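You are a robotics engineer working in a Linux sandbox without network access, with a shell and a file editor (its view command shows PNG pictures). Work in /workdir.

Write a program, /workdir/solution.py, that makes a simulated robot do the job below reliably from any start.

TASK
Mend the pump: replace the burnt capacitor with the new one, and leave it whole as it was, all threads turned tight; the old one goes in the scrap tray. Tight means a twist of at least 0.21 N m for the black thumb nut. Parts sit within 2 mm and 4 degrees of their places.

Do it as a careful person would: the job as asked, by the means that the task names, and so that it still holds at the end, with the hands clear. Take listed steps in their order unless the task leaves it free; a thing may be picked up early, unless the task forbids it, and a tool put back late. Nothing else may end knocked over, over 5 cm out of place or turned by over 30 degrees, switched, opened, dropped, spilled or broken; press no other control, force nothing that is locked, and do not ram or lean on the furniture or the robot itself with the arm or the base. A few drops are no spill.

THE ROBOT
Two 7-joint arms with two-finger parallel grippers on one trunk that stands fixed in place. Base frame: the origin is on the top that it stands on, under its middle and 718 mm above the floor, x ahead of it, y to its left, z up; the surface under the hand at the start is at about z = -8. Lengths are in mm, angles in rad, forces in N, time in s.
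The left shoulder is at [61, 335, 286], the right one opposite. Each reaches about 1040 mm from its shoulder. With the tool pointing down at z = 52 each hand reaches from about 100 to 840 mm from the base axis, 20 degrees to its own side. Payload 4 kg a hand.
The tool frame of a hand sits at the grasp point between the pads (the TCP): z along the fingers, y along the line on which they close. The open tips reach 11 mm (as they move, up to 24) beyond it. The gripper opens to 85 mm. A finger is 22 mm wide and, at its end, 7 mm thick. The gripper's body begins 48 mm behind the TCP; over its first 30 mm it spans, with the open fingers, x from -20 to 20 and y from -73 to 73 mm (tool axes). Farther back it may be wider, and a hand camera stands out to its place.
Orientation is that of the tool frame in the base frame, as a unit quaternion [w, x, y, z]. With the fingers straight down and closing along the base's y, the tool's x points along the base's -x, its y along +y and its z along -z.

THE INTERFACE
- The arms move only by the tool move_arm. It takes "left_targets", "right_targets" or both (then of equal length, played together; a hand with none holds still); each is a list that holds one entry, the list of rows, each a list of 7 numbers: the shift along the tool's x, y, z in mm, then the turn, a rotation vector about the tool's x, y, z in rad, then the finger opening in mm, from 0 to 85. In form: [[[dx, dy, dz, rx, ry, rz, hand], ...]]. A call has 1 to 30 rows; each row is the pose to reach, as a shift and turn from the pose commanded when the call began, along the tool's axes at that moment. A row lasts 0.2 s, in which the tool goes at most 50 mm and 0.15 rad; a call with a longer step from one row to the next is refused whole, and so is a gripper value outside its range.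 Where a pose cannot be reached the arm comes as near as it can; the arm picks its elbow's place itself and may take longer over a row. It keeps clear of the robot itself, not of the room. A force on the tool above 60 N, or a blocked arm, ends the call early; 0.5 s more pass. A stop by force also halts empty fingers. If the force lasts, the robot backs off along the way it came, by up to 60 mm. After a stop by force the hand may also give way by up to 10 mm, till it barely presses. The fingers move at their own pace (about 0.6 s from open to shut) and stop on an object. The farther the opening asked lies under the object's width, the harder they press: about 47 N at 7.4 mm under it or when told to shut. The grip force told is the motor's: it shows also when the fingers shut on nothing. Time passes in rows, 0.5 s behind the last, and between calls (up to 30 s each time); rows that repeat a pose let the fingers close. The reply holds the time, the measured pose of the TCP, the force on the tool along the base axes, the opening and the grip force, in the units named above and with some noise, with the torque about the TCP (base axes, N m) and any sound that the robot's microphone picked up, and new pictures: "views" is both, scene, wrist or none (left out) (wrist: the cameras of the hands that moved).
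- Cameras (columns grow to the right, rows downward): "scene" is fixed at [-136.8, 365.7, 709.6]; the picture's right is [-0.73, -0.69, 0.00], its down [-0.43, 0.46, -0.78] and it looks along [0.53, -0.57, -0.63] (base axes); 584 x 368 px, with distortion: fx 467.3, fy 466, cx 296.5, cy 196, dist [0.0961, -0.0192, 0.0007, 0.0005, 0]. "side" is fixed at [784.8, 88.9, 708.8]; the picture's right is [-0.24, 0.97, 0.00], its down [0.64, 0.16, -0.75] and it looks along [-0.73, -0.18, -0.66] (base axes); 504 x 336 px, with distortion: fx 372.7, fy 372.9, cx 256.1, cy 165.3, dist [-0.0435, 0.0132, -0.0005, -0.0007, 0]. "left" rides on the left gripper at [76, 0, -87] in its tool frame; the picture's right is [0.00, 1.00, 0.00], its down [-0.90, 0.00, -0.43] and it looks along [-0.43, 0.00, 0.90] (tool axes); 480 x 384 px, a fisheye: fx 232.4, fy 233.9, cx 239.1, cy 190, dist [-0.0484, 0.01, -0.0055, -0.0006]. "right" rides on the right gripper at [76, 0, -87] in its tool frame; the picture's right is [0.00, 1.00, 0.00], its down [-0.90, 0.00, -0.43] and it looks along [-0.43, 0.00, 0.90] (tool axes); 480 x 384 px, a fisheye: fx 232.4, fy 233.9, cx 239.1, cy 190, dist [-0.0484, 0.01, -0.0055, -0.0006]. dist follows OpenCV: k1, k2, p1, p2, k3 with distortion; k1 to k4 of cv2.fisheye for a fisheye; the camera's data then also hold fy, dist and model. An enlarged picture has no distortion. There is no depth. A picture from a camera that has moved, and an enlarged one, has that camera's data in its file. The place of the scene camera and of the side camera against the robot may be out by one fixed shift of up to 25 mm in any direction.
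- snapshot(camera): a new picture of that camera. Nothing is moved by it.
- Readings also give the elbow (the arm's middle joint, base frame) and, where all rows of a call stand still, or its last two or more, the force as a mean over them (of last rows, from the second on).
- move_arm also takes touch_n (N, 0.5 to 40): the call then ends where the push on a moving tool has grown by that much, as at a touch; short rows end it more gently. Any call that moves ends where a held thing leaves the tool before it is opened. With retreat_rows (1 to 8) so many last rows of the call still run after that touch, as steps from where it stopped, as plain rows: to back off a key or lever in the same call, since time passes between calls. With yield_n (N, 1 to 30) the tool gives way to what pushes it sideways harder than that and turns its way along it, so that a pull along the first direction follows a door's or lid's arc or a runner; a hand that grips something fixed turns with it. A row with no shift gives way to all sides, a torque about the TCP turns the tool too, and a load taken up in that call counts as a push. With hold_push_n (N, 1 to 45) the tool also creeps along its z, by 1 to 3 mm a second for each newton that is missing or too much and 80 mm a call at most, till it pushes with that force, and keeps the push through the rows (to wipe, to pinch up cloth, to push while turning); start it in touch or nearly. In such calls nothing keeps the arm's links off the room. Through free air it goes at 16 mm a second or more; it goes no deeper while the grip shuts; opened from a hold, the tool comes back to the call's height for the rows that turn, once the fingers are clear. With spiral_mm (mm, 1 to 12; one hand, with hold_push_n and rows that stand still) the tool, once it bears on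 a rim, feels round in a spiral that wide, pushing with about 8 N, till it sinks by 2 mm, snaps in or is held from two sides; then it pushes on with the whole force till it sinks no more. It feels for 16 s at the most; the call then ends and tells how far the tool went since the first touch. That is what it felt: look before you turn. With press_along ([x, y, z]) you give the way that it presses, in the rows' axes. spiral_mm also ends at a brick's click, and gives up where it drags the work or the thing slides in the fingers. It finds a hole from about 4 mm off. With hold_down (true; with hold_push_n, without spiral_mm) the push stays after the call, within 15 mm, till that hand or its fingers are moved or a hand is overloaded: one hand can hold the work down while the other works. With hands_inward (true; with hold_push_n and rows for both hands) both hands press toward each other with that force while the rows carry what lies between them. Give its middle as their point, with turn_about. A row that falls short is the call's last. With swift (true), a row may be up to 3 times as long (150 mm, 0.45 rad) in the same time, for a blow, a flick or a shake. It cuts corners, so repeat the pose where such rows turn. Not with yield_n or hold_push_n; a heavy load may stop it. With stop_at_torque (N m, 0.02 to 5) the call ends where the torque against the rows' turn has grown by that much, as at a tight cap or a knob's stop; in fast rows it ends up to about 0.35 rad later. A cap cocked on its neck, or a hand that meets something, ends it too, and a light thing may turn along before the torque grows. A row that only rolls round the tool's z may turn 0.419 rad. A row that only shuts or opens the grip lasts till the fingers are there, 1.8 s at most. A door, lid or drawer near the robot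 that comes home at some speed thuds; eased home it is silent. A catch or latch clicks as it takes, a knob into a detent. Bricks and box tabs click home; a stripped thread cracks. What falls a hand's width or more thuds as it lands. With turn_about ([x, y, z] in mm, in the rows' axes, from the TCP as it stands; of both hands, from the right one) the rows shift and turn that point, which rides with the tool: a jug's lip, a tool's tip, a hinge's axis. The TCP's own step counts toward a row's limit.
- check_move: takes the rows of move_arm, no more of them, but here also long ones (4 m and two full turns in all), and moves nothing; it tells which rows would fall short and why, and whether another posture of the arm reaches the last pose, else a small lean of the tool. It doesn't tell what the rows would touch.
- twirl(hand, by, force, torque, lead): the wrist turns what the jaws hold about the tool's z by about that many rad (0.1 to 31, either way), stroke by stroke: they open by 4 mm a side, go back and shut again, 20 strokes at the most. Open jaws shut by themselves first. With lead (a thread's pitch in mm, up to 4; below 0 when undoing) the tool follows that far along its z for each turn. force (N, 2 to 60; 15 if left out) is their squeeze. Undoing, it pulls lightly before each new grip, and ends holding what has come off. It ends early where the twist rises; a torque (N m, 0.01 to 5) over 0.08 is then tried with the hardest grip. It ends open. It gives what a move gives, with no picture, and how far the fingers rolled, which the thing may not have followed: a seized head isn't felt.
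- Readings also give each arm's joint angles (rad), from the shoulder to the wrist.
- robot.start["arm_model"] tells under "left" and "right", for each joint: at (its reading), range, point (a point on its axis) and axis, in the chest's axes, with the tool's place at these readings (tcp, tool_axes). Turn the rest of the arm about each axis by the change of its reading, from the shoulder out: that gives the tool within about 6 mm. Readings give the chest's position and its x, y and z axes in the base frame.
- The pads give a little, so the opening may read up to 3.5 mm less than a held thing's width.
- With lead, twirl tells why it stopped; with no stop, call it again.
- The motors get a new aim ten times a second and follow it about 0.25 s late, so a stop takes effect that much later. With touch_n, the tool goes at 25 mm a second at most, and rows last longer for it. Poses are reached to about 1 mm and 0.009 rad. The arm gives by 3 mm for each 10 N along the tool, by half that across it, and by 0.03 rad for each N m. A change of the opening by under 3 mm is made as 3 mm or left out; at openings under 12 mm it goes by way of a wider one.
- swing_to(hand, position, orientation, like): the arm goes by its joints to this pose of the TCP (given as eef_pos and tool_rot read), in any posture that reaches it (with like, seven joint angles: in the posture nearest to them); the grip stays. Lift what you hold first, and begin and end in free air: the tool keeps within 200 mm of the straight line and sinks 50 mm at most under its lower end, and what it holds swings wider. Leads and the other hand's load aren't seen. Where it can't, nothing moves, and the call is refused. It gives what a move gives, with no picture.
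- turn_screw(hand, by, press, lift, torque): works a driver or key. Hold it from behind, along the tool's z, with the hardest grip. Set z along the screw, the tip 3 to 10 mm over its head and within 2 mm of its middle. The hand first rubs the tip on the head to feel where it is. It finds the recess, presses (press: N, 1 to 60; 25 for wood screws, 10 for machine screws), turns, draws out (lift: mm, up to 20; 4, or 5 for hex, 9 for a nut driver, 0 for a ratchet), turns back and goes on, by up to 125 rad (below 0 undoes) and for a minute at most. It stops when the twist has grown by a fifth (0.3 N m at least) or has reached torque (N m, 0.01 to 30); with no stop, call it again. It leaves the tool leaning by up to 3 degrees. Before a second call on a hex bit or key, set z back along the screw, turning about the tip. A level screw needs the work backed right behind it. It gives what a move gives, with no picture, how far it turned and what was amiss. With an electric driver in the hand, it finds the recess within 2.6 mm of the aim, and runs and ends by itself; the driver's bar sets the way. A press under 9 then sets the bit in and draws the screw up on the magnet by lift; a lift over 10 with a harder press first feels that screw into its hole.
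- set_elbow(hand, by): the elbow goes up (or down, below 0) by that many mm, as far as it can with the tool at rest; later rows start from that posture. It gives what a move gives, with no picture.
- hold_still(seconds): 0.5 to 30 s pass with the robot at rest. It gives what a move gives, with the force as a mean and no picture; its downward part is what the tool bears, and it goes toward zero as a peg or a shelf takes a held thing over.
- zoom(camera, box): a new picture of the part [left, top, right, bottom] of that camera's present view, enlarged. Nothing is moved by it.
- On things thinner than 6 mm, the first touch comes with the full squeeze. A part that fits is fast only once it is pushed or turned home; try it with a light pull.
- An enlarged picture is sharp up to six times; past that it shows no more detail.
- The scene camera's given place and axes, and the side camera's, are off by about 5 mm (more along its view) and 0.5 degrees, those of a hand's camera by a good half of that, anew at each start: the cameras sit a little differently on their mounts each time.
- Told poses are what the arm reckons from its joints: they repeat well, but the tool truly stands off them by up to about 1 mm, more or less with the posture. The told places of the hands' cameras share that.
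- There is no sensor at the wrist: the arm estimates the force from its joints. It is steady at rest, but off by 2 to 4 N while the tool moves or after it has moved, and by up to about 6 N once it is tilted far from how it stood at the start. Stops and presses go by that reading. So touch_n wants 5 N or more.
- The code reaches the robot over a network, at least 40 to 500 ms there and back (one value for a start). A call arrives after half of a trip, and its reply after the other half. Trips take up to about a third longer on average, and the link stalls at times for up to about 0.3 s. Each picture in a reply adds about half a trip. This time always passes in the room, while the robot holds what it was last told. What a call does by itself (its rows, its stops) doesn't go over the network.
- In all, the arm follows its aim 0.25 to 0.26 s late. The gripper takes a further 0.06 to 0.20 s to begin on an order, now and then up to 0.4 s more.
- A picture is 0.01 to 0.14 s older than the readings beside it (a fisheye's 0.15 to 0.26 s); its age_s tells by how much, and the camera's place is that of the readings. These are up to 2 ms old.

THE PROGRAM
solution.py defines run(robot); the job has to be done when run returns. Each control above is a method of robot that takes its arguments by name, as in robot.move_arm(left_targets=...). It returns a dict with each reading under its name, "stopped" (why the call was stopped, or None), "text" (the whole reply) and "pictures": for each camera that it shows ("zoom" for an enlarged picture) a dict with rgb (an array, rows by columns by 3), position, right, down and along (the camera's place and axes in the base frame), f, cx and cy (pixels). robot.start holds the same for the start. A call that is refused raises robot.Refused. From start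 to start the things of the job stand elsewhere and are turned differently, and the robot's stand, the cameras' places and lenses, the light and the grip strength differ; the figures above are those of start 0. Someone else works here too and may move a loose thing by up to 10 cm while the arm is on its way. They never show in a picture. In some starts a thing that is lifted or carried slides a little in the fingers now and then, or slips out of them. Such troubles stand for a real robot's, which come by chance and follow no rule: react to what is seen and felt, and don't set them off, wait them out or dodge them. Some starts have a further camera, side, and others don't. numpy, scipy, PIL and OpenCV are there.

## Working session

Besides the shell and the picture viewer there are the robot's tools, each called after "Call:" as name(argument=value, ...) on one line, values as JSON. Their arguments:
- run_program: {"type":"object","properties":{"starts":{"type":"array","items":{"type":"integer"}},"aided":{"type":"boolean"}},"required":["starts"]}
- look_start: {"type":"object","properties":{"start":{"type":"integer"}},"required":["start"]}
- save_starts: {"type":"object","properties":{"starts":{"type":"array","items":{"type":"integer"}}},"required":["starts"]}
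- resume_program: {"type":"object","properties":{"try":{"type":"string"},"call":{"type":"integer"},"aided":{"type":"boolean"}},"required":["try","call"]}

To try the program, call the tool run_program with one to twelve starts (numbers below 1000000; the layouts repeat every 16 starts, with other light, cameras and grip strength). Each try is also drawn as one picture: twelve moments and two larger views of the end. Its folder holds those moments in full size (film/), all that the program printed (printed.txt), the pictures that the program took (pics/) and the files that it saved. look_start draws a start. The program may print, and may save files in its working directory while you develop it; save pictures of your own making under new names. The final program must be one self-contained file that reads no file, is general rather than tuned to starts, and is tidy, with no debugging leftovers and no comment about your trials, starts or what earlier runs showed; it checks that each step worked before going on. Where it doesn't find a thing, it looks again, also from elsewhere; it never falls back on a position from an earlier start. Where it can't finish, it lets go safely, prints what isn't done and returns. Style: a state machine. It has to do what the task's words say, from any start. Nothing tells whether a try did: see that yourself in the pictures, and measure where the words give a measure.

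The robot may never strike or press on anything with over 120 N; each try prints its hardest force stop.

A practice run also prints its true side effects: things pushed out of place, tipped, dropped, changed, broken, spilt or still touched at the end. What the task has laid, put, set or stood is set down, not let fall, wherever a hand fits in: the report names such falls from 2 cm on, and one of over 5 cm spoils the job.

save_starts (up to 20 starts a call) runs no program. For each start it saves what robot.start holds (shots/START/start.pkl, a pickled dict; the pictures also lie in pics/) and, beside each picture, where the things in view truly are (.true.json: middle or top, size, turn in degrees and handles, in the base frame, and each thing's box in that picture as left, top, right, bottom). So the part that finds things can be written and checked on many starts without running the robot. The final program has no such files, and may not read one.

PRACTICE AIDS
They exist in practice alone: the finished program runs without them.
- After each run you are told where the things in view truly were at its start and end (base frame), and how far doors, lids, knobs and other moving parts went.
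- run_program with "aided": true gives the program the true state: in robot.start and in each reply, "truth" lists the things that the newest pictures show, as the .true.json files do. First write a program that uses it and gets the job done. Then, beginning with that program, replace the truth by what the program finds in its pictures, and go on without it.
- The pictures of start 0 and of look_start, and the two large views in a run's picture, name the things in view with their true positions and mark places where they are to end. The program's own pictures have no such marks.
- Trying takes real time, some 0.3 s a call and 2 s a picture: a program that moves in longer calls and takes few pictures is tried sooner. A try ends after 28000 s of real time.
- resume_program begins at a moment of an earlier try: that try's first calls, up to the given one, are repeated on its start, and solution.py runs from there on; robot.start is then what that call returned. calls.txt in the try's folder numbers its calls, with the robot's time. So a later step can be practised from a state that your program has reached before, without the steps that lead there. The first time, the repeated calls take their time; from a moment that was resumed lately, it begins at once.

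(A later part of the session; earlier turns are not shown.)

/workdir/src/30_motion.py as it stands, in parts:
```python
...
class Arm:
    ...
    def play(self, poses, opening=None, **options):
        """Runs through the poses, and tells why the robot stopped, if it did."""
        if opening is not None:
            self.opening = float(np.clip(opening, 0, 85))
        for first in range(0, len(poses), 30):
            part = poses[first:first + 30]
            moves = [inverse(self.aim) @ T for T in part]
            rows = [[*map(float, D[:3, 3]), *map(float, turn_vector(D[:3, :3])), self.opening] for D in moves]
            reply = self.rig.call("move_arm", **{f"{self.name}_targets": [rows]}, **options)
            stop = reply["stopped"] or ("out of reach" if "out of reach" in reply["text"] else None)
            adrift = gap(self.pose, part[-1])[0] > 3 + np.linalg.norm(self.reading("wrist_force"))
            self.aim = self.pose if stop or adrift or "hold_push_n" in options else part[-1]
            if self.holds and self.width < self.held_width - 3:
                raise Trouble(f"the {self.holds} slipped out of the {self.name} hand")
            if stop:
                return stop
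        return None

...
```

```bash
cd /workdir && sed -n 354,590p runs/022_start51/log.txt | sed -E 's/ q=\[[^]]*\]//; s/move_arm //; s/stopped in row/ST/; s/the force on the tool changed by as much as was asked.*//' | cut -c1-200
```

```text
== check_blades #236 t=587.3 main=left size=0.999 table=-6.4 cpu=61
  #237 right n=2  t=588.3 p=[340.3, -258.4, 196.1] F=[-1.4, 1.2, 1.4] M=[-0.5, -0.25, 0.1] w=70.4/0.0 
  #238 left n=2  t=589.3 p=[339.6, -153.2, 196.2] F=[-1.8, 1.4, 3.9] M=[0.24, 0.05, 0.27] w=29.6/51.3 
  picture v239_check_blades_zr
  #240 left n=9  t=591.9 p=[339.4, -152.7, 195.7] F=[-1.9, 0.2, 3.9] M=[0.21, 0.01, 0.28] w=29.6/50.6 
  picture v241_check_blades_zr
  picture v242_check_blades_zl
    fit new 3 found 0.63 moved [-0.6  -0.29  0.19] turned [-0.21 -0.2   0.  ]
    fit new 3 found 0.63 moved [-0.6  -0.29  0.2 ] turned [-0.2  -0.21  0.  ]
    fit new 3 found 0.63 moved [-0.02 -0.    0.01] turned [-0.01 -0.    0.  ]
    blades 0.63 roll -1
== plug_in #242 t=591.9 main=left size=0.999 table=-6.4 cpu=69
  #243 right n=10  t=603.4 p=[379.7, -559.9, 419.6] F=[-0.5, 1.5, 1.3] M=[-0.11, 0.04, 0.07] w=70.4/0.0 
  #244 swing_to right n=0  t=605.9 p=[379.9, -559.7, 419.3] F=[-1.2, 0.7, 0.7] M=[-0.05, -0.19, 0.04] w=70.4/0.2 
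  #245 left n=8  t=608.3 p=[75.9, -112.2, 226.2] F=[-0.2, 0.3, 3.1] M=[0.07, -0.2, -0.06] w=28.8/51.1 
  #246 left n=8  t=610.5 p=[118.5, -26.3, 253.2] F=[0.4, 2.7, -0.2] M=[-0.51, 0.1, 0.02] w=28.8/51.9 
  picture v247_plug_in_zl
    fit socket 1 found 0.56 moved [0.75 0.97 0.03] turned [-0.    0.    0.18]
  #248 left n=2  t=612.5 p=[133.2, 28.0, 247.0] F=[0.4, 0.0, 0.4] M=[-0.08, 0.09, 0.02] w=28.8/50.9 
  picture v249_plug_in_zl
    fit new 1 found 0.66 moved [-0.09  0.72 -0.48] turned [0.31 0.58 0.  ]
    fit new 1 found 0.65 moved [-0.04  0.74 -0.53] turned [0.34 0.61 0.  ]
    fit new 1 found 0.65 moved [-0.01 -0.    0.01] turned [-0.01 -0.   -0.  ]
  #250 left n=4  t=615.7 p=[134.7, 32.7, 189.9] F=[0.0, 0.4, 0.4] M=[-0.07, 0.1, 0.09] w=28.8/50.9 
  #251 left n=2  t=616.7 p=[134.0, 31.7, 191.2] F=[0.4, 0.4, 0.3] M=[-0.2, 0.16, 0.06] w=28.8/50.6 
  #252 left n=2  t=617.6 p=[134.7, 31.2, 190.7] F=[0.3, 0.7, 0.1] M=[-0.17, 0.12, 0.05] w=28.8/50.2 
  #253 left n=24 {'touch_n': 12} t=620.9 p=[134.9, 31.9, 182.9] F=[-0.6, 0.0, 1.0] M=[0.01, -0.04, 0.16] w=28.8/50.4 ST 13 (left hand): 
  #254 left n=1  t=621.7 p=[134.7, 31.6, 188.2] F=[-0.2, 0.0, 0.2] M=[-0.08, 0.05, 0.06] w=28.8/50.7 
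  #255 left n=1  t=622.4 p=[133.2, 26.8, 185.7] F=[-0.3, 0.4, 1.5] M=[0.03, 0.11, 0.14] w=28.8/51.1 
  #256 left n=2  t=623.4 p=[132.7, 27.9, 185.6] F=[-0.2, -0.3, 1.6] M=[0.09, 0.13, 0.02] w=28.8/50.7 
  #257 left n=2  t=624.4 p=[134.2, 27.2, 186.3] F=[-0.1, -0.3, 1.9] M=[0.04, -0.01, 0.02] w=28.8/50.6 
  #258 left n=15 {'touch_n': 12} t=626.9 p=[134.5, 27.5, 182.9] F=[0.9, -0.4, 2.8] M=[0.14, 0.12, 0.03] w=28.8/50.9 ST 10 (left hand): 
  #259 left n=1  t=627.7 p=[133.8, 27.2, 188.2] F=[0.1, -0.7, -0.3] M=[0.09, 0.05, -0.09] w=28.8/50.7 
  #260 left n=1  t=628.6 p=[132.4, 27.5, 185.5] F=[0.1, -0.7, 0.2] M=[0.18, -0.01, 0.04] w=28.8/51.1 
  #261 left n=2  t=629.6 p=[133.1, 26.9, 186.0] F=[-0.4, -0.3, -0.4] M=[0.24, 0.0, -0.03] w=28.8/50.6 
  #262 left n=2  t=630.5 p=[133.2, 27.1, 185.8] F=[0.0, -0.8, -0.1] M=[0.27, 0.13, -0.03] w=28.8/50.5 
  #263 left n=15 {'touch_n': 12} t=633.2 p=[132.6, 27.5, 181.5] F=[-0.1, -1.0, 1.3] M=[0.08, 0.13, 0.08] w=28.8/50.2 ST 10 (left hand): 
  #264 left n=4  t=634.6 p=[132.7, 27.3, 181.4] F=[-1.8, 1.1, 13.8] M=[0.09, 0.31, 0.07] w=28.8/50.5 
  #265 left n=4  t=635.9 p=[132.8, 27.3, 181.4] F=[-2.1, 2.8, 26.4] M=[0.19, 0.31, 0.13] w=28.8/50.5 
  #266 left n=2  t=636.9 p=[132.7, 27.3, 181.5] F=[-1.9, -2.1, 1.0] M=[-0.11, 0.31, 0.03] w=28.8/50.6 
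  #267 left n=1  t=638.1 p=[133.8, 27.8, 181.6] F=[-0.3, -0.9, 0.6] M=[0.01, 0.04, 0.07] w=40.3/0.1 
  #268 left n=2  t=639.0 p=[133.5, 27.7, 236.7] F=[1.2, 0.0, 0.5] M=[0.01, 0.22, 0.02] w=40.3/0.1 
   place pump [122.88 -14.07 176.84] x [-0.24 -0.97  0.  ] z [0. 0. 1.]
   place stud [122.88 -14.07 176.84] x [-0.24 -0.97  0.  ] z [0. 0. 1.]
   place new [133.06  26.74 119.08] x [-0.24 -0.97  0.  ] z [0. 0. 1.]
== press_home #268 t=639.0 main=left size=0.999 table=-6.4 cpu=72
  #269 left n=1  t=640.2 p=[133.6, 27.7, 236.4] F=[1.4, 0.0, 0.7] M=[0.01, 0.24, 0.02] w=0.0/34.5 
  #270 left n=1  t=641.0 p=[133.7, 27.1, 221.6] F=[0.7, 0.0, 1.2] M=[-0.01, 0.18, 0.05] w=0.0/33.9 
  #271 left n=1  t=641.8 p=[133.4, 27.5, 207.7] F=[-0.1, 1.7, 1.0] M=[-0.25, 0.06, 0.1] w=0.0/33.8 
  #272 left n=2  t=642.8 p=[133.5, 26.3, 207.6] F=[0.1, 1.4, 1.2] M=[-0.21, 0.17, 0.12] w=0.0/34.2 
  #273 left n=2  t=643.7 p=[133.2, 27.1, 207.6] F=[0.4, 0.8, 0.7] M=[-0.12, 0.18, -0.09] w=0.0/34.6 
  #274 left n=27 {'touch_n': 12} t=646.8 p=[132.9, 26.9, 201.0] F=[0.2, 1.3, 1.5] M=[-0.12, 0.07, -0.12] w=0.0/34.4 ST 13 (left hand): 
  #275 left n=4  t=648.2 p=[133.2, 26.5, 201.0] F=[0.3, 2.7, 13.3] M=[0.03, 0.07, -0.07] w=0.0/40.8 
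  #276 left n=4  t=649.6 p=[133.9, 26.2, 201.0] F=[0.3, 4.0, 25.6] M=[0.18, 0.06, -0.01] w=0.0/40.6 
  #277 left n=4  t=650.9 p=[133.6, 26.1, 200.9] F=[1.6, 6.4, 37.8] M=[0.32, 0.04, 0.16] w=0.0/40.4 
  #278 left n=4  t=652.3 p=[134.0, 25.9, 200.8] F=[1.6, 7.2, 49.8] M=[0.32, -0.08, 0.27] w=0.0/40.7 
  #279 left n=2  t=653.3 p=[133.4, 26.2, 200.7] F=[1.5, 7.0, 54.1] M=[0.3, -0.07, 0.28] w=0.0/41.1 
  #280 left n=5  t=654.8 p=[133.5, 26.0, 200.9] F=[0.1, 1.3, 1.1] M=[-0.17, -0.09, 0.11] w=0.0/34.8 
  #281 left n=2  t=655.8 p=[133.3, 27.1, 245.6] F=[0.7, -0.7, -0.1] M=[0.12, 0.08, -0.04] w=0.0/34.4 
!! TROUBLE press_home the new capacitor does not go home ['press_home']
press_home: the new capacitor does not go home
== recover #281 t=655.8 main=left size=0.999 table=-6.4 cpu=72
== press_home #281 t=655.8 main=left size=0.999 table=-6.4 cpu=72
  #282 left n=1  t=656.6 p=[133.5, 27.0, 245.3] F=[0.9, -0.6, 0.1] M=[0.11, 0.1, -0.04] w=0.0/34.3 
  #283 left n=1  t=657.4 p=[133.2, 27.3, 221.1] F=[1.8, 0.2, 0.7] M=[-0.01, 0.36, -0.11] w=0.0/34.4 
  #284 left n=1  t=658.2 p=[132.9, 27.2, 207.7] F=[0.1, 0.1, 1.0] M=[-0.13, 0.16, 0.05] w=0.0/34.7 
  #285 left n=2  t=659.2 p=[132.8, 27.2, 207.6] F=[0.4, 0.1, 1.0] M=[-0.09, 0.2, 0.02] w=0.0/34.2 
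  #286 left n=2  t=660.1 p=[133.6, 26.4, 207.4] F=[0.1, 0.3, 0.7] M=[-0.05, 0.07, -0.01] w=0.0/34.6 
  #287 left n=27 {'touch_n': 12} t=663.5 p=[134.3, 25.8, 200.9] F=[0.1, -0.2, 1.6] M=[0.04, 0.13, 0.2] w=0.0/34.4 ST 14 (left hand): 
  #288 left n=4  t=664.8 p=[134.1, 25.9, 200.7] F=[0.4, 1.2, 13.2] M=[0.15, 0.22, 0.2] w=0.0/34.1 
  #289 left n=4  t=666.2 p=[134.8, 25.2, 200.4] F=[0.3, 2.8, 22.5] M=[0.25, 0.18, 0.16] w=0.0/40.7 
  #290 left n=4  t=667.6 p=[135.1, 24.7, 200.4] F=[1.6, 4.8, 37.7] M=[0.51, 0.14, 0.18] w=0.0/41.0 
  #291 left n=4  t=668.9 p=[135.1, 24.4, 200.3] F=[2.4, 5.6, 47.2] M=[0.63, 0.18, 0.24] w=0.0/41.2 
  #292 left n=3  t=670.1 p=[134.3, 24.9, 200.4] F=[1.0, 4.0, 53.8] M=[0.66, 0.23, 0.36] w=0.0/40.8 
  #293 left n=5  t=671.7 p=[133.6, 26.1, 200.5] F=[1.0, -0.4, 2.0] M=[0.2, 0.23, -0.02] w=0.0/34.2 
  #294 left n=2  t=672.6 p=[133.4, 25.0, 245.6] F=[0.5, 0.3, 0.8] M=[-0.09, 0.05, -0.09] w=0.0/34.0 
!! TROUBLE press_home the new capacitor does not go home ['press_home']
press_home: the new capacitor does not go home
== recover #294 t=672.6 main=left size=0.999 table=-6.4 cpu=72
== press_home #294 t=672.6 main=left size=0.999 table=-6.4 cpu=72
  #295 left n=1  t=673.5 p=[133.5, 25.0, 245.1] F=[0.6, 0.5, 1.1] M=[-0.11, 0.07, -0.08] w=0.0/34.0 
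  #296 left n=1  t=674.4 p=[132.3, 27.2, 221.0] F=[0.0, 0.1, 0.9] M=[0.05, 0.13, 0.09] w=0.0/34.2 
  #297 left n=1  t=675.2 p=[132.4, 26.8, 207.6] F=[-0.4, 0.6, 1.7] M=[-0.04, 0.09, 0.13] w=0.0/34.6 
  #298 left n=2  t=676.1 p=[133.3, 27.4, 207.6] F=[-0.4, 0.0, 1.3] M=[-0.03, 0.01, 0.15] w=0.0/33.9 
  #299 left n=2  t=677.1 p=[132.5, 26.4, 207.4] F=[-0.2, 0.4, 1.4] M=[-0.04, 0.1, 0.03] w=0.0/34.7 
  #300 left n=27 {'touch_n': 12} t=680.5 p=[132.8, 26.4, 200.5] F=[-0.5, 0.0, 1.7] M=[-0.12, 0.0, 0.01] w=0.0/34.7 ST 14 (left hand): 
  #301 left n=4  t=681.8 p=[132.3, 26.2, 200.3] F=[-0.5, 1.6, 13.2] M=[0.0, 0.05, 0.14] w=0.0/34.3 
  #302 left n=4  t=683.2 p=[133.7, 24.9, 200.2] F=[-0.1, 2.4, 24.1] M=[0.09, 0.06, 0.23] w=0.0/34.1 
  #303 left n=4  t=684.6 p=[133.6, 25.2, 200.0] F=[-2.0, 2.9, 36.7] M=[0.24, 0.08, 0.29] w=0.0/41.1 
  #304 left n=4  t=685.9 p=[132.9, 25.6, 200.0] F=[-1.4, 4.2, 48.5] M=[0.38, 0.16, 0.32] w=0.0/40.7 
  #305 left n=2  t=686.9 p=[133.1, 25.7, 200.0] F=[-1.8, 4.1, 53.3] M=[0.48, 0.13, 0.35] w=0.0/40.4 
  #306 left n=5  t=688.5 p=[132.6, 26.3, 200.1] F=[-0.4, 0.0, 2.0] M=[-0.1, 0.03, 0.04] w=0.0/34.8 
  #307 left n=2  t=689.5 p=[133.0, 26.0, 245.2] F=[-0.3, 1.0, -0.3] M=[-0.2, -0.03, 0.1] w=0.0/34.5 
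!! TROUBLE press_home the new capacitor does not go home ['press_home']
press_home: the new capacitor does not go home
== recover #307 t=689.5 main=left size=0.999 table=-6.4 cpu=72
== press_home #307 t=689.5 main=left size=0.999 table=-6.4 cpu=72
  #308 left n=1  t=690.3 p=[133.0, 26.0, 244.7] F=[-0.1, 1.0, -0.4] M=[-0.19, -0.01, 0.09] w=0.0/34.3 
  #309 left n=14  t=693.7 p=[133.1, 26.3, 231.5] F=[0.4, 1.0, 0.5] M=[-0.16, 0.18, 0.15] w=0.0/34.4 
  #310 left n=13  t=696.8 p=[132.8, 27.1, 220.8] F=[0.2, 1.1, 0.2] M=[-0.14, 0.16, 0.16] w=0.0/34.6 
  #311 left n=1  t=697.6 p=[132.6, 26.9, 207.4] F=[1.3, 0.2, 0.4] M=[-0.15, 0.23, 0.01] w=0.0/34.2 
  #312 left n=2  t=698.6 p=[133.1, 27.2, 208.2] F=[1.3, 0.1, 0.1] M=[0.0, 0.25, 0.09] w=0.0/34.3 
  #313 left n=2  t=699.6 p=[133.6, 26.2, 206.9] F=[1.3, 0.3, 0.2] M=[-0.1, 0.1, 0.1] w=0.0/34.7 
  #314 left n=26 {'touch_n': 12} t=702.9 p=[133.0, 25.8, 200.4] F=[0.1, 0.0, 0.5] M=[0.05, 0.14, -0.02] w=0.0/34.1 ST 14 (left hand): 
  #315 left n=4  t=704.2 p=[132.9, 25.9, 200.3] F=[-0.1, 0.9, 11.1] M=[0.09, 0.07, 0.07] w=0.0/33.7 
  #316 left n=4  t=705.6 p=[133.7, 24.8, 200.0] F=[0.4, 3.1, 22.7] M=[0.15, 0.04, 0.23] w=0.0/34.5 
  #317 left n=4  t=707.0 p=[133.5, 24.8, 199.9] F=[-0.6, 3.1, 34.1] M=[0.3, 0.1, 0.25] w=0.0/41.1 
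  #318 left n=4  t=708.3 p=[133.8, 24.9, 199.8] F=[-0.8, 3.8, 45.5] M=[0.43, -0.05, 0.27] w=0.0/41.8 
  #319 left n=3  t=709.5 p=[133.4, 24.9, 199.7] F=[-0.5, 4.2, 52.1] M=[0.41, 0.01, 0.36] w=0.0/40.5 
  #320 left n=5  t=711.1 p=[133.0, 26.3, 199.7] F=[0.1, 0.7, 0.8] M=[-0.12, -0.09, 0.0] w=0.0/34.4 
  #321 left n=2  t=712.0 p=[133.5, 26.3, 244.5] F=[0.7, 0.6, 0.2] M=[-0.18, 0.1, 0.03] w=0.0/34.5 
!! TROUBLE press_home the new capacitor does not go home ['press_home']
press_home: the new capacitor does not go home
== recover #321 t=712.0 main=left size=0.999 table=-6.4 cpu=72
== press_home #321 t=712.0 main=left size=0.999 table=-6.4 cpu=72
  #322 left n=1  t=712.8 p=[133.5, 26.3, 244.7] F=[0.6, 0.5, 0.2] M=[-0.13, 0.07, -0.04] w=0.0/34.3 
  #323 left n=14  t=716.2 p=[133.4, 27.2, 232.2] F=[1.1, 0.3, 0.1] M=[-0.05, 0.28, 0.05] w=0.0/33.9 
  #324 left n=13  t=719.4 p=[133.2, 27.6, 221.1] F=[0.9, -0.2, 2.0] M=[0.01, 0.19, 0.05] w=0.0/34.6 
  #325 left n=1  t=720.2 p=[132.7, 28.0, 207.1] F=[0.7, -0.1, 1.4] M=[-0.1, 0.1, 0.06] w=0.0/34.7 
  #326 left n=2  t=721.2 p=[133.9, 26.2, 207.8] F=[0.0, 0.3, 0.7] M=[-0.08, 0.09, -0.02] w=0.0/34.6 
  #327 left n=2  t=722.1 p=[133.4, 27.2, 207.7] F=[0.3, 0.1, 0.4] M=[-0.13, 0.02, -0.09] w=0.0/34.3 
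  #328 left n=27 {'touch_n': 12} t=726.0 p=[132.4, 26.4, 197.6] F=[0.6, 0.5, 2.1] M=[0.05, 0.14, 0.16] w=0.0/34.0 ST 17 (left hand): 
  #329 left n=4  t=727.4 p=[132.5, 26.0, 197.5] F=[0.0, 2.5, 13.2] M=[0.22, 0.14, 0.18] w=0.0/34.4 
  #330 left n=4  t=728.8 p=[132.9, 26.2, 196.8] F=[-1.0, 2.7, 22.5] M=[0.25, 0.15, 0.24] w=0.0/41.0 
  #331 left n=4  t=730.2 p=[131.3, 26.7, 191.7] F=[-1.6, 4.1, 23.6] M=[0.19, 0.09, 0.01] w=0.0/41.1 heard: snap
  #332 left n=2  t=731.1 p=[131.4, 26.9, 191.9] F=[0.4, 0.5, 1.9] M=[-0.1, -0.06, -0.02] w=0.0/34.1 
  #333 left n=2  t=732.1 p=[131.5, 27.3, 237.5] F=[0.7, -0.1, 0.0] M=[0.02, 0.28, 0.04] w=0.0/34.7 
== take_cover #333 t=732.1 main=left size=0.999 table=-6.4 cpu=72
  #334 left n=6  t=734.1 p=[299.0, 17.0, 132.2] F=[0.3, -0.6, 1.1] M=[0.07, 0.14, 0.08] w=0.0/34.7 
  picture v335_take_cover_zl
  #336 left n=1  t=735.5 p=[303.3, 16.2, 98.5] F=[0.8, 0.0, 0.8] M=[-0.18, 0.16, 0.05] w=75.2/0.1 
  #337 left n=1  t=736.3 p=[303.3, 16.1, 98.6] F=[0.7, 0.0, 0.7] M=[-0.18, 0.15, 0.04] w=75.2/0.0 
  #338 left n=2  t=737.3 p=[302.7, 15.6, 98.6] F=[1.1, 0.5, 0.2] M=[-0.2, 0.3, 0.09] w=75.2/0.1 
  #339 left n=11 {'touch_n': 10.0} t=740.0 p=[302.0, 16.0, 47.2] F=[0.1, 0.2, 0.4] M=[-0.05, 0.08, 0.01] w=75.2/0.1 
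  #340 left n=1  t=741.2 p=[302.2, 15.7, 47.3] F=[-0.4, 0.8, 1.4] M=[-0.23, -0.17, 0.09] w=56.0/29.4 
  #341 left n=4  t=742.6 p=[302.4, 15.8, 59.3] F=[-1.0, 0.4, -0.7] M=[0.0, 0.0, -0.08] w=56.0/29.5 
  #342 left n=7  t=744.5 p=[302.7, 15.6, 136.2] F=[1.2, 1.0, -0.7] M=[-0.06, 0.17, 0.06] w=56.0/29.7 
   place cover [302.66  -7.95  56.85] x [ 0. -1. -0.] z [-0. -0.  1.]
== fit_cover #342 t=744.5 main=left size=0.999 table=-6.4 cpu=72
  #343 left n=7  t=746.8 p=[107.3, -73.2, 270.1] F=[-0.3, -0.1, 0.0] M=[0.08, 0.02, 0.02] w=56.0/29.9 
  picture v344_fit_cover_zl
    fit board 1 found 0.71 moved [0.37 0.32 0.09] turned [0.   0.   0.14]
  #345 left n=2  t=748.2 p=[128.3, 10.6, 264.2] F=[0.2, 0.2, 0.6] M=[-0.01, -0.01, -0.06] w=56.0/29.4 
  picture v346_fit_cover_zl
    fit cover 1 found 0.65 moved [ 0.73 -0.58  0.34] turned [-0.21  0.15 -0.02]
    fit cover 1 found 0.65 moved [ 0.73 -0.59  0.34] turned [-0.21  0.15 -0.02]
    fit cover 1 found 0.65 moved [-0. -0.  0.] turned [-0.04 -0.   -0.01]
  #347 left n=1  t=750.6 p=[129.1, 9.6, 244.2] F=[0.6, 0.0, 0.6] M=[-0.06, 0.08, 0.12] w=56.0/29.6 
  #348 left n=2  t=751.6 p=[128.1, 9.8, 244.6] F=[1.0, 0.1, -0.5] M=[0.0, 0.15, 0.1] w=56.0/29.9 
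  #349 left n=2  t=752.5 p=[128.6, 8.9, 244.3] F=[0.8, 0.5, -0.4] M=[-0.08, 0.13, 0.08] w=56.0/30.2 
  #350 left n=12 {'touch_n': 9} t=755.5 p=[128.5, 9.6, 185.4] F=[0.5, 0.9, 0.5] M=[-0.14, -0.02, 0.09] w=56.0/29.8 
  #351 left n=1  t=756.3 p=[129.3, 9.7, 183.5] F=[0.1, 0.6, 0.4] M=[-0.04, 0.05, 0.17] w=56.0/30.1 
  #352 left n=2  t=757.3 p=[128.1, 9.0, 183.2] F=[0.5, 0.7, 0.8] M=[-0.1, 0.1, 0.04] w=56.0/30.0 
  #353 left n=2  t=758.3 p=[128.7, 9.7, 184.1] F=[0.2, 0.5, 0.6] M=[0.01, 0.06, 0.09] w=56.0/30.2 
  #354 left n=25 {'touch_n': 12} t=761.9 p=[128.6, 9.2, 174.6] F=[1.4, 1.2, 2.5] M=[-0.08, 0.3, 0.18] w=56.0/29.7 ST 15 (left hand): 
  #355 left n=1  t=762.6 p=[128.3, 10.3, 179.7] F=[1.0, -0.3, -0.7] M=[0.01, 0.1, 0.05] w=56.0/29.8 
  #356 left n=1  t=763.4 p=[128.0, 9.4, 177.4] F=[1.1, -1.5, -0.5] M=[-0.18, 0.19, 0.18] w=56.0/30.3 
  #357 left n=18 {'touch_n': 12} t=765.8 p=[127.9, 9.6, 174.6] F=[1.4, -1.2, 1.1] M=[-0.06, 0.23, 0.18] w=56.0/29.9 ST 9 (left hand): 
  #358 left n=1  t=766.6 p=[128.1, 9.7, 179.9] F=[1.6, -1.2, 0.1] M=[-0.19, 0.01, 0.03] w=56.0/29.8 
  #359 left n=1  t=767.4 p=[128.8, 9.4, 178.0] F=[-0.1, -1.7, 0.5] M=[-0.33, 0.13, 0.06] w=56.0/30.4 
  #360 left n=2  t=768.3 p=[128.4, 9.2, 177.9] F=[-1.3, -1.3, 0.1] M=[-0.28, 0.27, 0.13] w=56.0/29.9 
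  #361 left n=2  t=769.3 p=[128.9, 9.2, 177.1] F=[-1.7, -1.8, 0.5] M=[-0.35, 0.3, 0.2] w=56.0/29.5 
  #362 left n=18 {'touch_n': 12} t=771.6 p=[128.7, 9.2, 174.5] F=[-1.3, -0.9, 1.0] M=[-0.36, 0.2, 0.05] w=56.0/30.1 ST 9 (left hand): 
  #363 left n=1  t=772.5 p=[130.1, 9.7, 180.0] F=[-1.1, -0.9, 1.0] M=[-0.31, 0.27, 0.12] w=56.0/29.8 
  #364 left n=1  t=773.3 p=[129.9, 9.8, 180.0] F=[-1.1, -1.5, 4.5] M=[-0.28, 0.27, 0.19] w=56.0/30.6 
  #365 left n=2  t=774.2 p=[128.9, 9.7, 179.1] F=[-2.0, -1.4, 7.0] M=[-0.23, 0.5, 0.36] w=56.0/30.5 
  #366 left n=2  t=775.2 p=[128.7, 10.1, 175.2] F=[-1.3, -3.9, 2.3] M=[-0.53, 0.38, 0.29] w=56.0/30.1 
  #367 left n=16 {'touch_n': 12} t=777.0 p=[128.6, 9.2, 174.4] F=[0.8, 0.8, 1.2] M=[-0.31, 0.13, 0.09] w=56.0/29.4 ST 6 (left hand): 
  #368 left n=1  t=777.8 p=[128.5, 9.8, 179.0] F=[0.9, 1.0, -0.9] M=[-0.15, 0.21, 0.0] w=56.0/29.9 
  #369 left n=1  t=778.6 p=[129.0, 9.8, 178.2] F=[-1.1, -0.8, 0.0] M=[-0.28, 0.34, 0.12] w=56.0/29.9 
  #370 left n=2  t=779.5 p=[128.8, 9.8, 177.5] F=[-0.9, -1.4, 0.4] M=[-0.32, 0.43, 0.15] w=56.0/29.7 
  #371 left n=2  t=780.5 p=[128.7, 9.6, 177.2] F=[-1.6, -1.7, 0.7] M=[-0.37, 0.37, 0.24] w=56.0/29.3 
  #372 left n=18 {'touch_n': 12} t=782.9 p=[128.7, 9.5, 174.6] F=[-1.0, -1.1, 0.9] M=[-0.22, 0.31, 0.14] w=56.0/29.4 ST 9 (left hand): 
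  #373 left n=1  t=783.6 p=[129.1, 10.3, 179.5] F=[-0.4, -0.6, 1.4] M=[-0.31, 0.07, 0.03] w=56.0/30.1 
  #374 left n=1  t=784.4 p=[129.5, 10.2, 180.1] F=[0.8, -0.1, 4.9] M=[-0.28, 0.08, 0.04] w=56.0/29.9 
  #375 left n=2  t=785.4 p=[128.0, 9.0, 174.6] F=[3.2, 1.1, 0.4] M=[-0.14, 0.01, 0.04] w=56.0/29.7 
  #376 left n=2  t=786.4 p=[127.8, 8.9, 176.9] F=[2.6, 2.0, -1.3] M=[0.06, 0.05, 0.07] w=56.0/29.5 
  #377 left n=18 {'touch_n': 12} t=788.7 p=[127.8, 8.8, 174.5] F=[3.3, 1.9, 0.9] M=[0.03, 0.04, 0.07] w=56.0/29.6 ST 9 (left hand): 
  #378 left n=1  t=789.5 p=[127.7, 8.8, 178.8] F=[3.7, 0.7, -2.8] M=[0.08, 0.06, 0.01] w=56.0/29.6 
  #379 left n=1  t=790.2 p=[128.1, 9.2, 177.6] F=[2.5, 0.4, -0.5] M=[0.11, 0.16, 0.07] w=56.0/29.9 
  #380 left n=2  t=791.2 p=[128.2, 10.4, 177.3] F=[1.4, -1.6, -1.0] M=[-0.02, 0.07, 0.16] w=56.0/30.0 
  #381 left n=2  t=792.2 p=[128.3, 9.9, 177.7] F=[0.6, -3.2, -0.7] M=[-0.12, 0.15, 0.14] w=56.0/29.8 
  #382 left n=19 {'touch_n': 12} t=794.8 p=[128.8, 9.4, 174.4] F=[-0.6, -1.9, 0.9] M=[-0.01, 0.24, 0.18] w=56.0/30.4 ST 10 (left hand): 
  #383 left n=1  t=795.6 p=[129.0, 10.6, 179.7] F=[0.6, -1.5, 0.1] M=[-0.17, 0.35, 0.15] w=56.0/29.7 
  #384 left n=1  t=796.3 p=[129.2, 10.4, 179.2] F=[-0.1, -1.8, 3.0] M=[-0.26, 0.47, 0.23] w=56.0/29.8 
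  #385 left n=2  t=797.3 p=[128.8, 10.7, 178.2] F=[-0.2, -2.6, 4.8] M=[-0.47, 0.37, 0.25] w=56.0/29.9 
  #386 left n=2  t=798.3 p=[128.6, 10.2, 176.1] F=[-0.1, -3.4, 2.2] M=[-0.5, 0.35, 0.32] w=56.0/30.2 
  #387 left n=17 {'touch_n': 12} t=800.6 p=[128.3, 9.7, 174.5] F=[-0.7, -2.6, 0.9] M=[-0.12, 0.07, 0.17] w=56.0/29.9 ST 9 (left hand): 
  #388 left n=1  t=801.3 p=[128.1, 10.7, 179.7] F=[-1.1, -5.0, -1.0] M=[-0.06, 0.22, -0.03] w=56.0/30.0 
  #389 left n=1  t=802.1 p=[129.0, 10.0, 177.5] F=[-1.8, -1.2, 1.1] M=[-0.1, 0.14, -0.02] w=56.0/30.0 
  #390 left n=2  t=803.1 p=[129.0, 9.8, 177.1] F=[-2.0, 1.7, 0.0] M=[0.04, 0.22, 0.03] w=56.0/29.5 
  #391 left n=2  t=804.1 p=[128.9, 9.2, 177.0] F=[-1.6, 5.1, 0.3] M=[0.26, 0.12, 0.0] w=56.0/30.1 
  #392 left n=18 {'touch_n': 12} t=806.3 p=[128.6, 8.7, 174.4] F=[-2.6, 3.5, 1.5] M=[0.06, 0.14, 0.11] w=56.0/29.7 ST 8 (left hand): 
  #393 left n=1  t=807.0 p=[128.8, 8.7, 178.1] F=[-1.7, 4.9, -0.5] M=[0.12, -0.02, -0.05] w=56.0/30.4 
  #394 left n=1  t=807.8 p=[128.9, 9.4, 177.2] F=[-2.5, 3.9, 0.6] M=[0.04, 0.06, 0.03] w=56.0/29.7 
  #395 left n=2  t=808.8 p=[128.8, 9.2, 177.3] F=[-5.0, 2.0, 0.0] M=[-0.16, 0.17, 0.22] w=56.0/30.3 
  #396 left n=2  t=809.8 p=[129.0, 9.8, 177.5] F=[-3.9, 1.0, 1.3] M=[-0.15, 0.24, 0.23] w=56.0/29.8 
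  #397 left n=18 {'touch_n': 12} t=812.1 p=[129.2, 9.6, 174.5] F=[-2.6, 1.1, 1.8] M=[-0.1, 0.15, 0.09] w=56.0/30.1 ST 9 (left hand): 
  #398 left n=1  t=812.9 p=[129.5, 10.5, 179.6] F=[-2.9, -0.2, 0.9] M=[-0.13, 0.13, 0.13] w=56.0/29.8 
!! TROUBLE fit_cover the cover does not go in ['fit_cover', 'seat']
   place pump [123.25 -13.75 176.93] x [-0.24 -0.97  0.  ] z [0. 0. 1.]
   place stud [123.25 -13.75 176.93] x [-0.24 -0.97  0.  ] z [0. 0. 1.]
   place new [133.33  27.08 119.17] x [-0.24 -0.97  0.  ] z [0. 0. 1.]
fit_cover: the cover does not go in
== recover #398 t=812.9 main=left size=0.999 table=-6.4 cpu=75
  #399 left n=5  t=814.5 p=[129.4, 11.0, 204.4] F=[0.3, 0.5, -0.3] M=[0.01, -0.01, 0.05] w=56.0/29.4 
  #400 left n=6  t=816.3 p=[129.6, 11.3, 229.1] F=[1.1, 0.1, -0.9] M=[-0.05, 0.2, -0.06] w=56.0/30.2 
  #401 left n=6  t=818.1 p=[128.9, 11.0, 254.4] F=[0.6, 1.2, -1.5] M=[-0.2, 0.03, -0.1] w=56.0/29.9 
  picture v402_recover_zl
    fit cover 1 found 0.67 moved [ 0.93 -0.31  6.68] turned [-0.11  0.04 -0.06]
    fit cover 1 found 0.67 moved [ 0.9  -0.32  6.7 ] turned [-0.08  0.   -0.05]
    fit cover 1 found 0.67 moved [-0.    0.    0.04] turned [-0.08  0.01 -0.01]
== fit_cover #402 t=818.1 main=left size=0.999 table=-6.4 cpu=76
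  #403 left n=2  t=820.7 p=[107.7, -71.3, 268.4] F=[-0.2, 1.1, -1.2] M=[-0.15, 0.09, 0.04] w=56.0/29.8 
  picture v404_fit_cover_zl
    fit board 1 found 0.93 moved [-0.25 -0.26  0.03] turned [-0.   0.  -0.1]
  #405 left n=3  t=822.4 p=[128.5, 10.0, 270.9] F=[-0.2, 0.5, 0.4] M=[-0.03, -0.07, 0.05] w=56.0/29.8 
  picture v406_fit_cover_zl
    fit cover 1 found 0.68 moved [-0.15 -0.04  0.2 ] turned [-0.02 -0.09 -0.08]
    fit cover 1 found 0.68 moved [-0.15 -0.04  0.2 ] turned [-0.02 -0.09 -0.08]
    fit cover 1 found 0.67 moved [-0.01  0.01 -0.  ] turned [-0.06 -0.02 -0.01]
  #407 left n=1  t=824.8 p=[128.6, 9.9, 250.5] F=[0.0, 1.0, 0.9] M=[-0.08, -0.06, 0.08] w=56.0/30.1 
  #408 left n=2  t=825.7 p=[127.9, 8.0, 251.4] F=[0.7, 0.7, 0.6] M=[0.06, 0.05, 0.0] w=56.0/29.2 
  #409 left n=12 {'touch_n': 9} t=828.7 p=[129.0, 7.8, 191.8] F=[0.5, 0.7, -0.3] M=[-0.08, 0.14, 0.13] w=56.0/29.9 
  #410 left n=1  t=829.5 p=[128.8, 10.0, 190.2] F=[0.0, -0.3, 0.4] M=[0.1, -0.02, 0.13] w=56.0/29.9 
  #411 left n=2  t=830.5 p=[128.1, 7.5, 189.3] F=[-0.7, 0.2, 0.4] M=[0.17, -0.02, 0.04] w=56.0/29.4 
  #412 left n=2  t=831.4 p=[129.1, 8.1, 190.2] F=[-0.9, 0.4, 0.1] M=[0.0, -0.06, 0.06] w=56.0/30.1 
  #413 left n=24 {'touch_n': 12} t=836.2 p=[128.7, 8.8, 174.3] F=[-0.8, 1.2, 0.7] M=[-0.04, -0.14, 0.08] w=56.0/29.2 ST 21 (left hand): 
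  #414 left n=1  t=837.2 p=[129.3, 7.9, 174.1] F=[-0.9, 1.1, 0.8] M=[-0.07, -0.05, 0.13] w=68.5/0.0 
  #415 left n=2  t=838.2 p=[128.6, 8.0, 224.6] F=[0.4, 1.4, 0.5] M=[-0.18, 0.02, 0.03] w=68.5/0.0 
  #416 left n=1  t=839.0 p=[125.7, 10.6, 251.9] F=[0.2, 0.6, 0.6] M=[-0.14, -0.09, 0.02] w=68.5/0.1 
  picture v417_fit_cover_zl
   place pump [123.   -14.02 176.96] x [-0.24 -0.97  0.  ] z [0. 0. 1.]
   place stud [123.   -14.02 176.96] x [-0.24 -0.97  0.  ] z [0. 0. 1.]
   place cover [123.01 -13.89 176.33] x [-0.24 -0.97 -0.  ] z [-0. -0.  1.]
   place new [133.15  26.8  119.2 ] x [-0.24 -0.97  0.  ] z [0. 0. 1.]
== take_nut #417 t=839.0 main=left size=0.999 table=-6.4 cpu=78
```

```bash
cd /workdir && cat t/held.py off.py; sed -n 418,497p runs/022_start56/log.txt | sed -E 's/ q=\[[^]]*\]//; s/move_arm //' | cut -c1-330
```

```text
import sys; sys.path.insert(0,'/workdir')
from off import *
N={'nut':('black thumb nut',NUT_HEIGHT/2*Z),'cover':('grey terminal cover',None),'old':('burnt capacitor',(CAN_LENGTH-BLADE_LENGTH)/2*Z),'new':('new capacitor',(CAN_LENGTH-BLADE_LENGTH)/2*Z)}
for run in sys.argv[1:]:
    print(run)
    for f in sorted(glob.glob(f'runs/{run}/v*.pkl')):
        d=pickle.load(open(f,'rb'))
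        if d['holds'] and d['holds']!='new':
            n,c=N[d['holds']]; t=d['truth'].get(n); T=d['tool']@d['grasp']
            if c is None: c=np.array([COVER_MIDDLE,0,-COVER_HEIGHT/2])
            if t: print('  ',f.split('/')[-1],d['holds'],'off in tool',(np.array(t['centre'])-apply(T,c*d['size']))@d['tool'][:3,:3],'tilt',t['tilt'],'est',round(math.degrees(math.acos(min(1,T[2,2]))),1),'w',d['width'])
# offline helpers: load the sources and saved views
import glob, pickle, types, sys, os
def load_src():
    g = {}
    for f in sorted(glob.glob('/workdir/src/*.py')):
        exec(compile(open(f).read(), f, 'exec'), g)
    return g
globals().update({k: v for k, v in load_src().items() if not k.startswith('__')})
np.set_printoptions(precision=2, suppress=True, linewidth=220)
class FakeEye:
    def __init__(self): self.correction = np.zeros(6)
def load(path, eye=None):
    path = path.rsplit('.', 1)[0] if path.endswith(('.png', '.pkl')) else path
    d = pickle.load(open(path + '.pkl', 'rb'))
    v = View.__new__(View); v.__dict__.update(d)
    v.rgb = cv2.imread(path + '.png')[:, :, ::-1].copy()
    if eye is None:
        eye = FakeEye(); eye.correction = d.get('correction', np.zeros(6)).copy()
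    v.eye = eye; v.path = path
    return v
def draw(v, pts, colour=(0, 255, 0), im=None, r=1):
    if im is None: im = v.rgb[:, :, ::-1].copy()
    for p in np.reshape(v.project(pts), (-1, 2)):
        if np.abs(p).max() < 5000: cv2.circle(im, (int(round(p[0] * 16)), int(round(p[1] * 16))), r * 16, colour, -1, cv2.LINE_AA, 4)
    return im
def sheet(name, ims, cols=4, size=360, labels=None):
    out = []
    for i, im in enumerate(ims):
        k = size / max(im.shape[:2]); im = cv2.resize(im, None, fx=k, fy=k, interpolation=cv2.INTER_AREA if k < 1 else cv2.INTER_CUBIC)
        if im.ndim == 2: im = cv2.cvtColor(im, cv2.COLOR_GRAY2BGR)
        if labels: cv2.putText(im, str(labels[i]), (4, 14), 0, 0.45, (0, 255, 255), 1)
        out.append(im)
    H = max(i.shape[0] for i in out); W = max(i.shape[1] for i in out)
    out = [cv2.copyMakeBorder(i, 0, H - i.shape[0], 0, W - i.shape[1], 0) for i in out]
    while len(out) % cols: out.append(np.zeros_like(out[0]))
    cv2.imwrite(f'/workdir/view/{name}.png', np.vstack([np.hstack(out[i:i + cols]) for i in range(0, len(out), cols)]))
def bench(v):
    b = Job.__new__(Job); b.size = v.size; b.places = dict(v.places); b.misses = []; b.fitted = set(); b.views = []
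    b.rig = Rig.__new__(Rig); b.rig.table = v.table; b.rig.solids = {}
    for k, T in v.places.items():
        if k not in (v.holds, v.other_holds): b.note(k, T)
    return b
== tighten #290 t=712.1 main=left size=1.016 table=1.0 cpu=58
  #291 twirl left n=0 {'by': 25.0, 'force': 25.0, 'lead': 1.0, 'torque': 0.42} t=773.8 p=[132.5, 27.1, 216.8] F=[-1.2, -0.2, -1.6] M=[0.1, -0.22, 0.02] w=45.3/0.1 fingers rolled: 13.439 | strokes: 5
  #292 left n=1  t=774.8 p=[132.5, 27.1, 216.9] F=[-1.2, -0.1, -1.5] M=[0.09, -0.19, 0.03] w=49.9/0.1 
  #293 left n=2  t=775.8 p=[132.7, 27.5, 267.2] F=[-1.8, -1.0, -0.5] M=[0.23, -0.21, 0.01] w=49.9/0.1 
  #294 swing_to left n=0  t=779.1 p=[132.7, 27.6, 266.7] F=[0.4, -0.9, -0.1] M=[0.2, 0.12, -0.02] w=49.9/0.0 
  #295 left n=12  t=782.2 p=[127.4, 11.8, 265.9] F=[-0.2, -0.7, 0.8] M=[0.27, 0.0, 0.14] w=49.9/0.1 
  #296 left n=12  t=785.2 p=[121.1, -3.5, 264.0] F=[-0.3, -1.6, -0.4] M=[0.31, -0.08, 0.07] w=49.9/0.1 
  #297 left n=11  t=788.0 p=[114.9, -16.4, 261.2] F=[-1.6, -2.4, -0.9] M=[0.49, -0.2, 0.07] w=49.9/0.1 
  picture v298_tighten_zl
  picture v299_tighten_zl
    fit nut 1 found 0.70 moved [-0.01 -0.05  1.89] turned [-0.04 -0.06 17.73]
  #300 left n=2  t=789.8 p=[132.3, 27.5, 266.0] F=[0.1, -2.0, -1.6] M=[0.28, -0.15, 0.03] w=45.3/0.1 
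  #301 left n=1  t=790.6 p=[132.0, 27.0, 265.8] F=[0.1, -2.0, -1.7] M=[0.26, -0.12, 0.02] w=45.3/0.1 
  #302 left n=11 {'touch_n': 10.0} t=793.4 p=[131.9, 26.5, 215.3] F=[-1.7, -1.5, 1.4] M=[0.35, -0.18, 0.13] w=45.3/0.2 
  #303 twirl left n=0 {'by': 25.0, 'force': 25.0, 'lead': 1.0, 'torque': 0.42} t=859.1 p=[132.0, 27.3, 212.5] F=[-0.2, -0.5, 0.6] M=[0.22, -0.05, -0.05] w=44.9/0.0 fingers rolled: 16.581 | strokes: 6
  #304 left n=1  t=860.1 p=[131.9, 27.3, 212.5] F=[-0.4, -1.0, 0.5] M=[0.27, -0.09, -0.03] w=49.9/0.2 
  #305 left n=2  t=861.1 p=[130.8, 27.4, 262.3] F=[0.1, -0.8, -0.6] M=[0.1, 0.09, -0.04] w=49.9/0.0 
  #306 swing_to left n=0  t=864.7 p=[131.5, 27.2, 263.0] F=[0.0, -3.2, -1.6] M=[0.49, 0.03, -0.05] w=49.9/0.0 
  #307 left n=12  t=867.7 p=[125.9, 11.5, 262.6] F=[0.4, -0.1, -0.8] M=[0.12, 0.0, -0.03] w=49.9/0.0 
  #308 left n=11  t=870.5 p=[120.6, -2.1, 262.6] F=[-0.1, -1.1, -0.6] M=[0.33, 0.13, 0.04] w=49.9/0.0 
  #309 left n=11  t=873.3 p=[114.6, -16.8, 262.7] F=[-0.2, -0.2, -0.6] M=[0.1, 0.11, 0.07] w=49.9/0.2 
  picture v310_tighten_zl
  picture v311_tighten_zl
    fit nut 1 found 0.18 moved [ 0.65  0.66 -1.45] turned [ 0.61  0.69 -1.46]
!! TROUBLE tighten the nut is not to be seen on the stud ['tighten', 'turn_nut', 'reach_nut', 'nut_height']
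   place pump [130.87  26.39 187.34] x [0.06 1.   0.  ] z [ 0. -0.  1.]
   place stud [130.87  26.39 187.34] x [0.06 1.   0.  ] z [ 0. -0.  1.]
   place nut [130.87  26.39 187.34] x [0.06 1.   0.  ] z [ 0. -0.  1.]
   place cover [130.87  26.39 187.34] x [0.06 1.   0.  ] z [ 0. -0.  1.]
   place new [128.38 -16.31 128.58] x [0.06 1.   0.  ] z [ 0. -0.  1.]
tighten: the nut is not to be seen on the stud
== recover #311 t=873.3 main=left size=1.016 table=1.0 cpu=60
== tighten #311 t=873.3 main=left size=1.016 table=1.0 cpu=60
  #312 left n=5  t=875.7 p=[116.9, -7.9, 262.6] F=[-1.2, -2.6, -0.1] M=[0.39, -0.27, 0.08] w=49.9/0.2 
  picture v313_tighten_zl
  picture v314_tighten_zl
    fit nut 1 found 0.58 moved [ 0.11 -0.02 -0.83] turned [ 0.11 -0.03 -1.37]
  #315 left n=5  t=878.2 p=[132.1, 27.0, 264.4] F=[0.4, -2.1, -0.9] M=[0.55, 0.05, 0.14] w=44.9/0.0 
  #316 left n=1  t=879.0 p=[131.9, 26.8, 264.2] F=[0.4, -2.1, -1.0] M=[0.54, 0.04, 0.15] w=44.9/0.0 
  #317 left n=2  t=880.0 p=[131.4, 27.4, 262.8] F=[0.7, -1.4, -0.7] M=[0.47, 0.17, 0.16] w=44.9/0.0 
  #318 left n=2  t=881.0 p=[130.6, 26.7, 263.6] F=[-0.2, -0.8, 0.0] M=[0.4, 0.09, 0.09] w=44.9/0.1 
  #319 left n=10 {'touch_n': 10.0} t=883.5 p=[131.8, 26.4, 213.5] F=[-0.8, -0.9, 0.2] M=[0.13, -0.13, 0.15] w=44.9/0.1 
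  #320 twirl left n=0 {'by': 25.0, 'force': 25.0, 'lead': 1.0, 'torque': 0.42} t=896.7 p=[132.3, 27.5, 213.5] F=[-1.4, -0.2, -0.5] M=[0.19, -0.24, 0.02] w=43.9/0.0 fingers rolled: 0.14 | strokes: 2 | stopped: the twist at the wrist rose to the torque asked for
  #321 twirl left n=0 {'by': 25.0, 'force': 25.0, 'lead': 1.0, 'torque': 0.42} t=908.6 p=[132.6, 27.3, 213.4] F=[-1.6, -1.7, -0.5] M=[0.41, -0.27, 0.01] w=43.9/0.1 fingers rolled: 0.017 | strokes: 2 | stopped: the twist at the wrist rose to the torque asked for
  #322 left n=1  t=909.7 p=[132.6, 27.3, 213.4] F=[-1.5, -1.8, -0.5] M=[0.42, -0.27, 0.02] w=49.9/0.2 
  #323 left n=2  t=910.7 p=[132.1, 27.7, 264.0] F=[-2.2, -1.3, -1.7] M=[0.37, -0.36, -0.09] w=49.9/0.1 
  #324 left n=1  t=911.5 p=[116.5, -7.0, 262.7] F=[-0.6, -2.4, 0.3] M=[0.38, -0.08, 0.08] w=49.9/0.0 
  picture v325_tighten_zl
  picture v326_tighten_zl
    fit nut 1 found 0.16 moved [0.14 0.09 0.88] turned [0.11 0.14 2.48]
!! TROUBLE tighten the nut is not to be seen on the stud ['tighten', 'nut_height']
   place pump [130.78  25.18 187.59] x [0.06 1.   0.  ] z [ 0. -0.  1.]
   place stud [130.78  25.18 187.59] x [0.06 1.   0.  ] z [ 0. -0.  1.]
   place nut [130.78  25.18 187.59] x [0.06 1.   0.  ] z [ 0. -0.  1.]
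   place cover [130.78  25.18 187.59] x [0.06 1.   0.  ] z [ 0. -0.  1.]
   place new [127.99 -17.51 128.84] x [0.06 1.   0.  ] z [ 0. -0.  1.]
tighten: the nut is not to be seen on the stud
== recover #326 t=911.5 main=left size=1.016 table=1.0 cpu=61
== tighten #326 t=911.5 main=left size=1.016 table=1.0 cpu=61
  #327 left n=4  t=913.8 p=[113.2, -17.8, 262.9] F=[0.7, -1.5, -1.5] M=[0.21, 0.1, 0.05] w=49.9/0.0 
  picture v328_tighten_zl
  picture v329_tighten_zl
    fit nut 1 found 0.65 moved [ 0.27  0.16 -1.1 ] turned [ 0.16  0.21 -7.39]
  #330 left n=2  t=915.6 p=[132.5, 27.2, 264.1] F=[-2.4, -1.5, -0.3] M=[0.27, -0.46, -0.06] w=45.3/0.1 
  #331 left n=1  t=916.4 p=[131.5, 26.9, 263.7] F=[-2.4, -1.3, -0.3] M=[0.24, -0.45, -0.07] w=45.3/0.0 
  #332 left n=10 {'touch_n': 10.0} t=919.0 p=[131.2, 27.1, 213.9] F=[1.3, -1.9, 1.9] M=[0.37, 0.17, 0.07] w=45.3/0.2 
  #333 twirl left n=0 {'by': 25.0, 'force': 25.0, 'lead': 1.0, 'torque': 0.42} t=930.6 p=[131.8, 27.7, 214.2] F=[0.0, 0.3, 0.4] M=[0.14, -0.04, 0.19] w=43.9/0.0 fingers rolled: 0.0 | strokes: 2 | stopped: the twist at the wrist rose to the torque asked for
  #334 twirl left n=0 {'by': 25.0, 'force': 25.0, 'lead': 1.0, 'torque': 0.42} t=942.1 p=[131.9, 27.7, 213.9] F=[0.2, -1.7, 0.3] M=[0.22, -0.02, 0.11] w=43.9/0.1 fingers rolled: 0.0 | strokes: 2 | stopped: the twist at the wrist rose to the torque asked for
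  #335 left n=1  t=943.1 p=[131.9, 27.7, 213.9] F=[0.2, -1.7, 0.3] M=[0.25, -0.01, 0.11] w=49.9/0.1 
  #336 left n=2  t=944.1 p=[131.7, 27.9, 264.3] F=[-0.1, 0.0, -0.9] M=[0.33, 0.03, 0.01] w=49.9/0.0 
  #337 left n=2  t=945.1 p=[114.6, -16.7, 262.3] F=[-0.9, -0.8, 1.3] M=[0.13, 0.03, 0.01] w=49.9/0.1 
  picture v338_tighten_zl
  picture v339_tighten_zl
    fit nut 1 found 0.65 moved [ 0.35  0.25 -1.16] turned [  0.2    0.29 -10.77]
   place pump [131.53  26.8  187.59] x [0.06 1.   0.  ] z [ 0. -0.  1.]
   place stud [131.53  26.8  187.59] x [0.06 1.   0.  ] z [ 0. -0.  1.]
   place nut [131.53  26.8  187.59] x [0.06 1.   0.  ] z [ 0. -0.  1.]
   place cover [131.53  26.8  187.59] x [0.06 1.   0.  ] z [ 0. -0.  1.]
   place new [128.75 -15.88 128.83] x [0.06 1.   0.  ] z [ 0. -0.  1.]
== finish #339 t=945.1 main=left size=1.016 table=1.0 cpu=62
```

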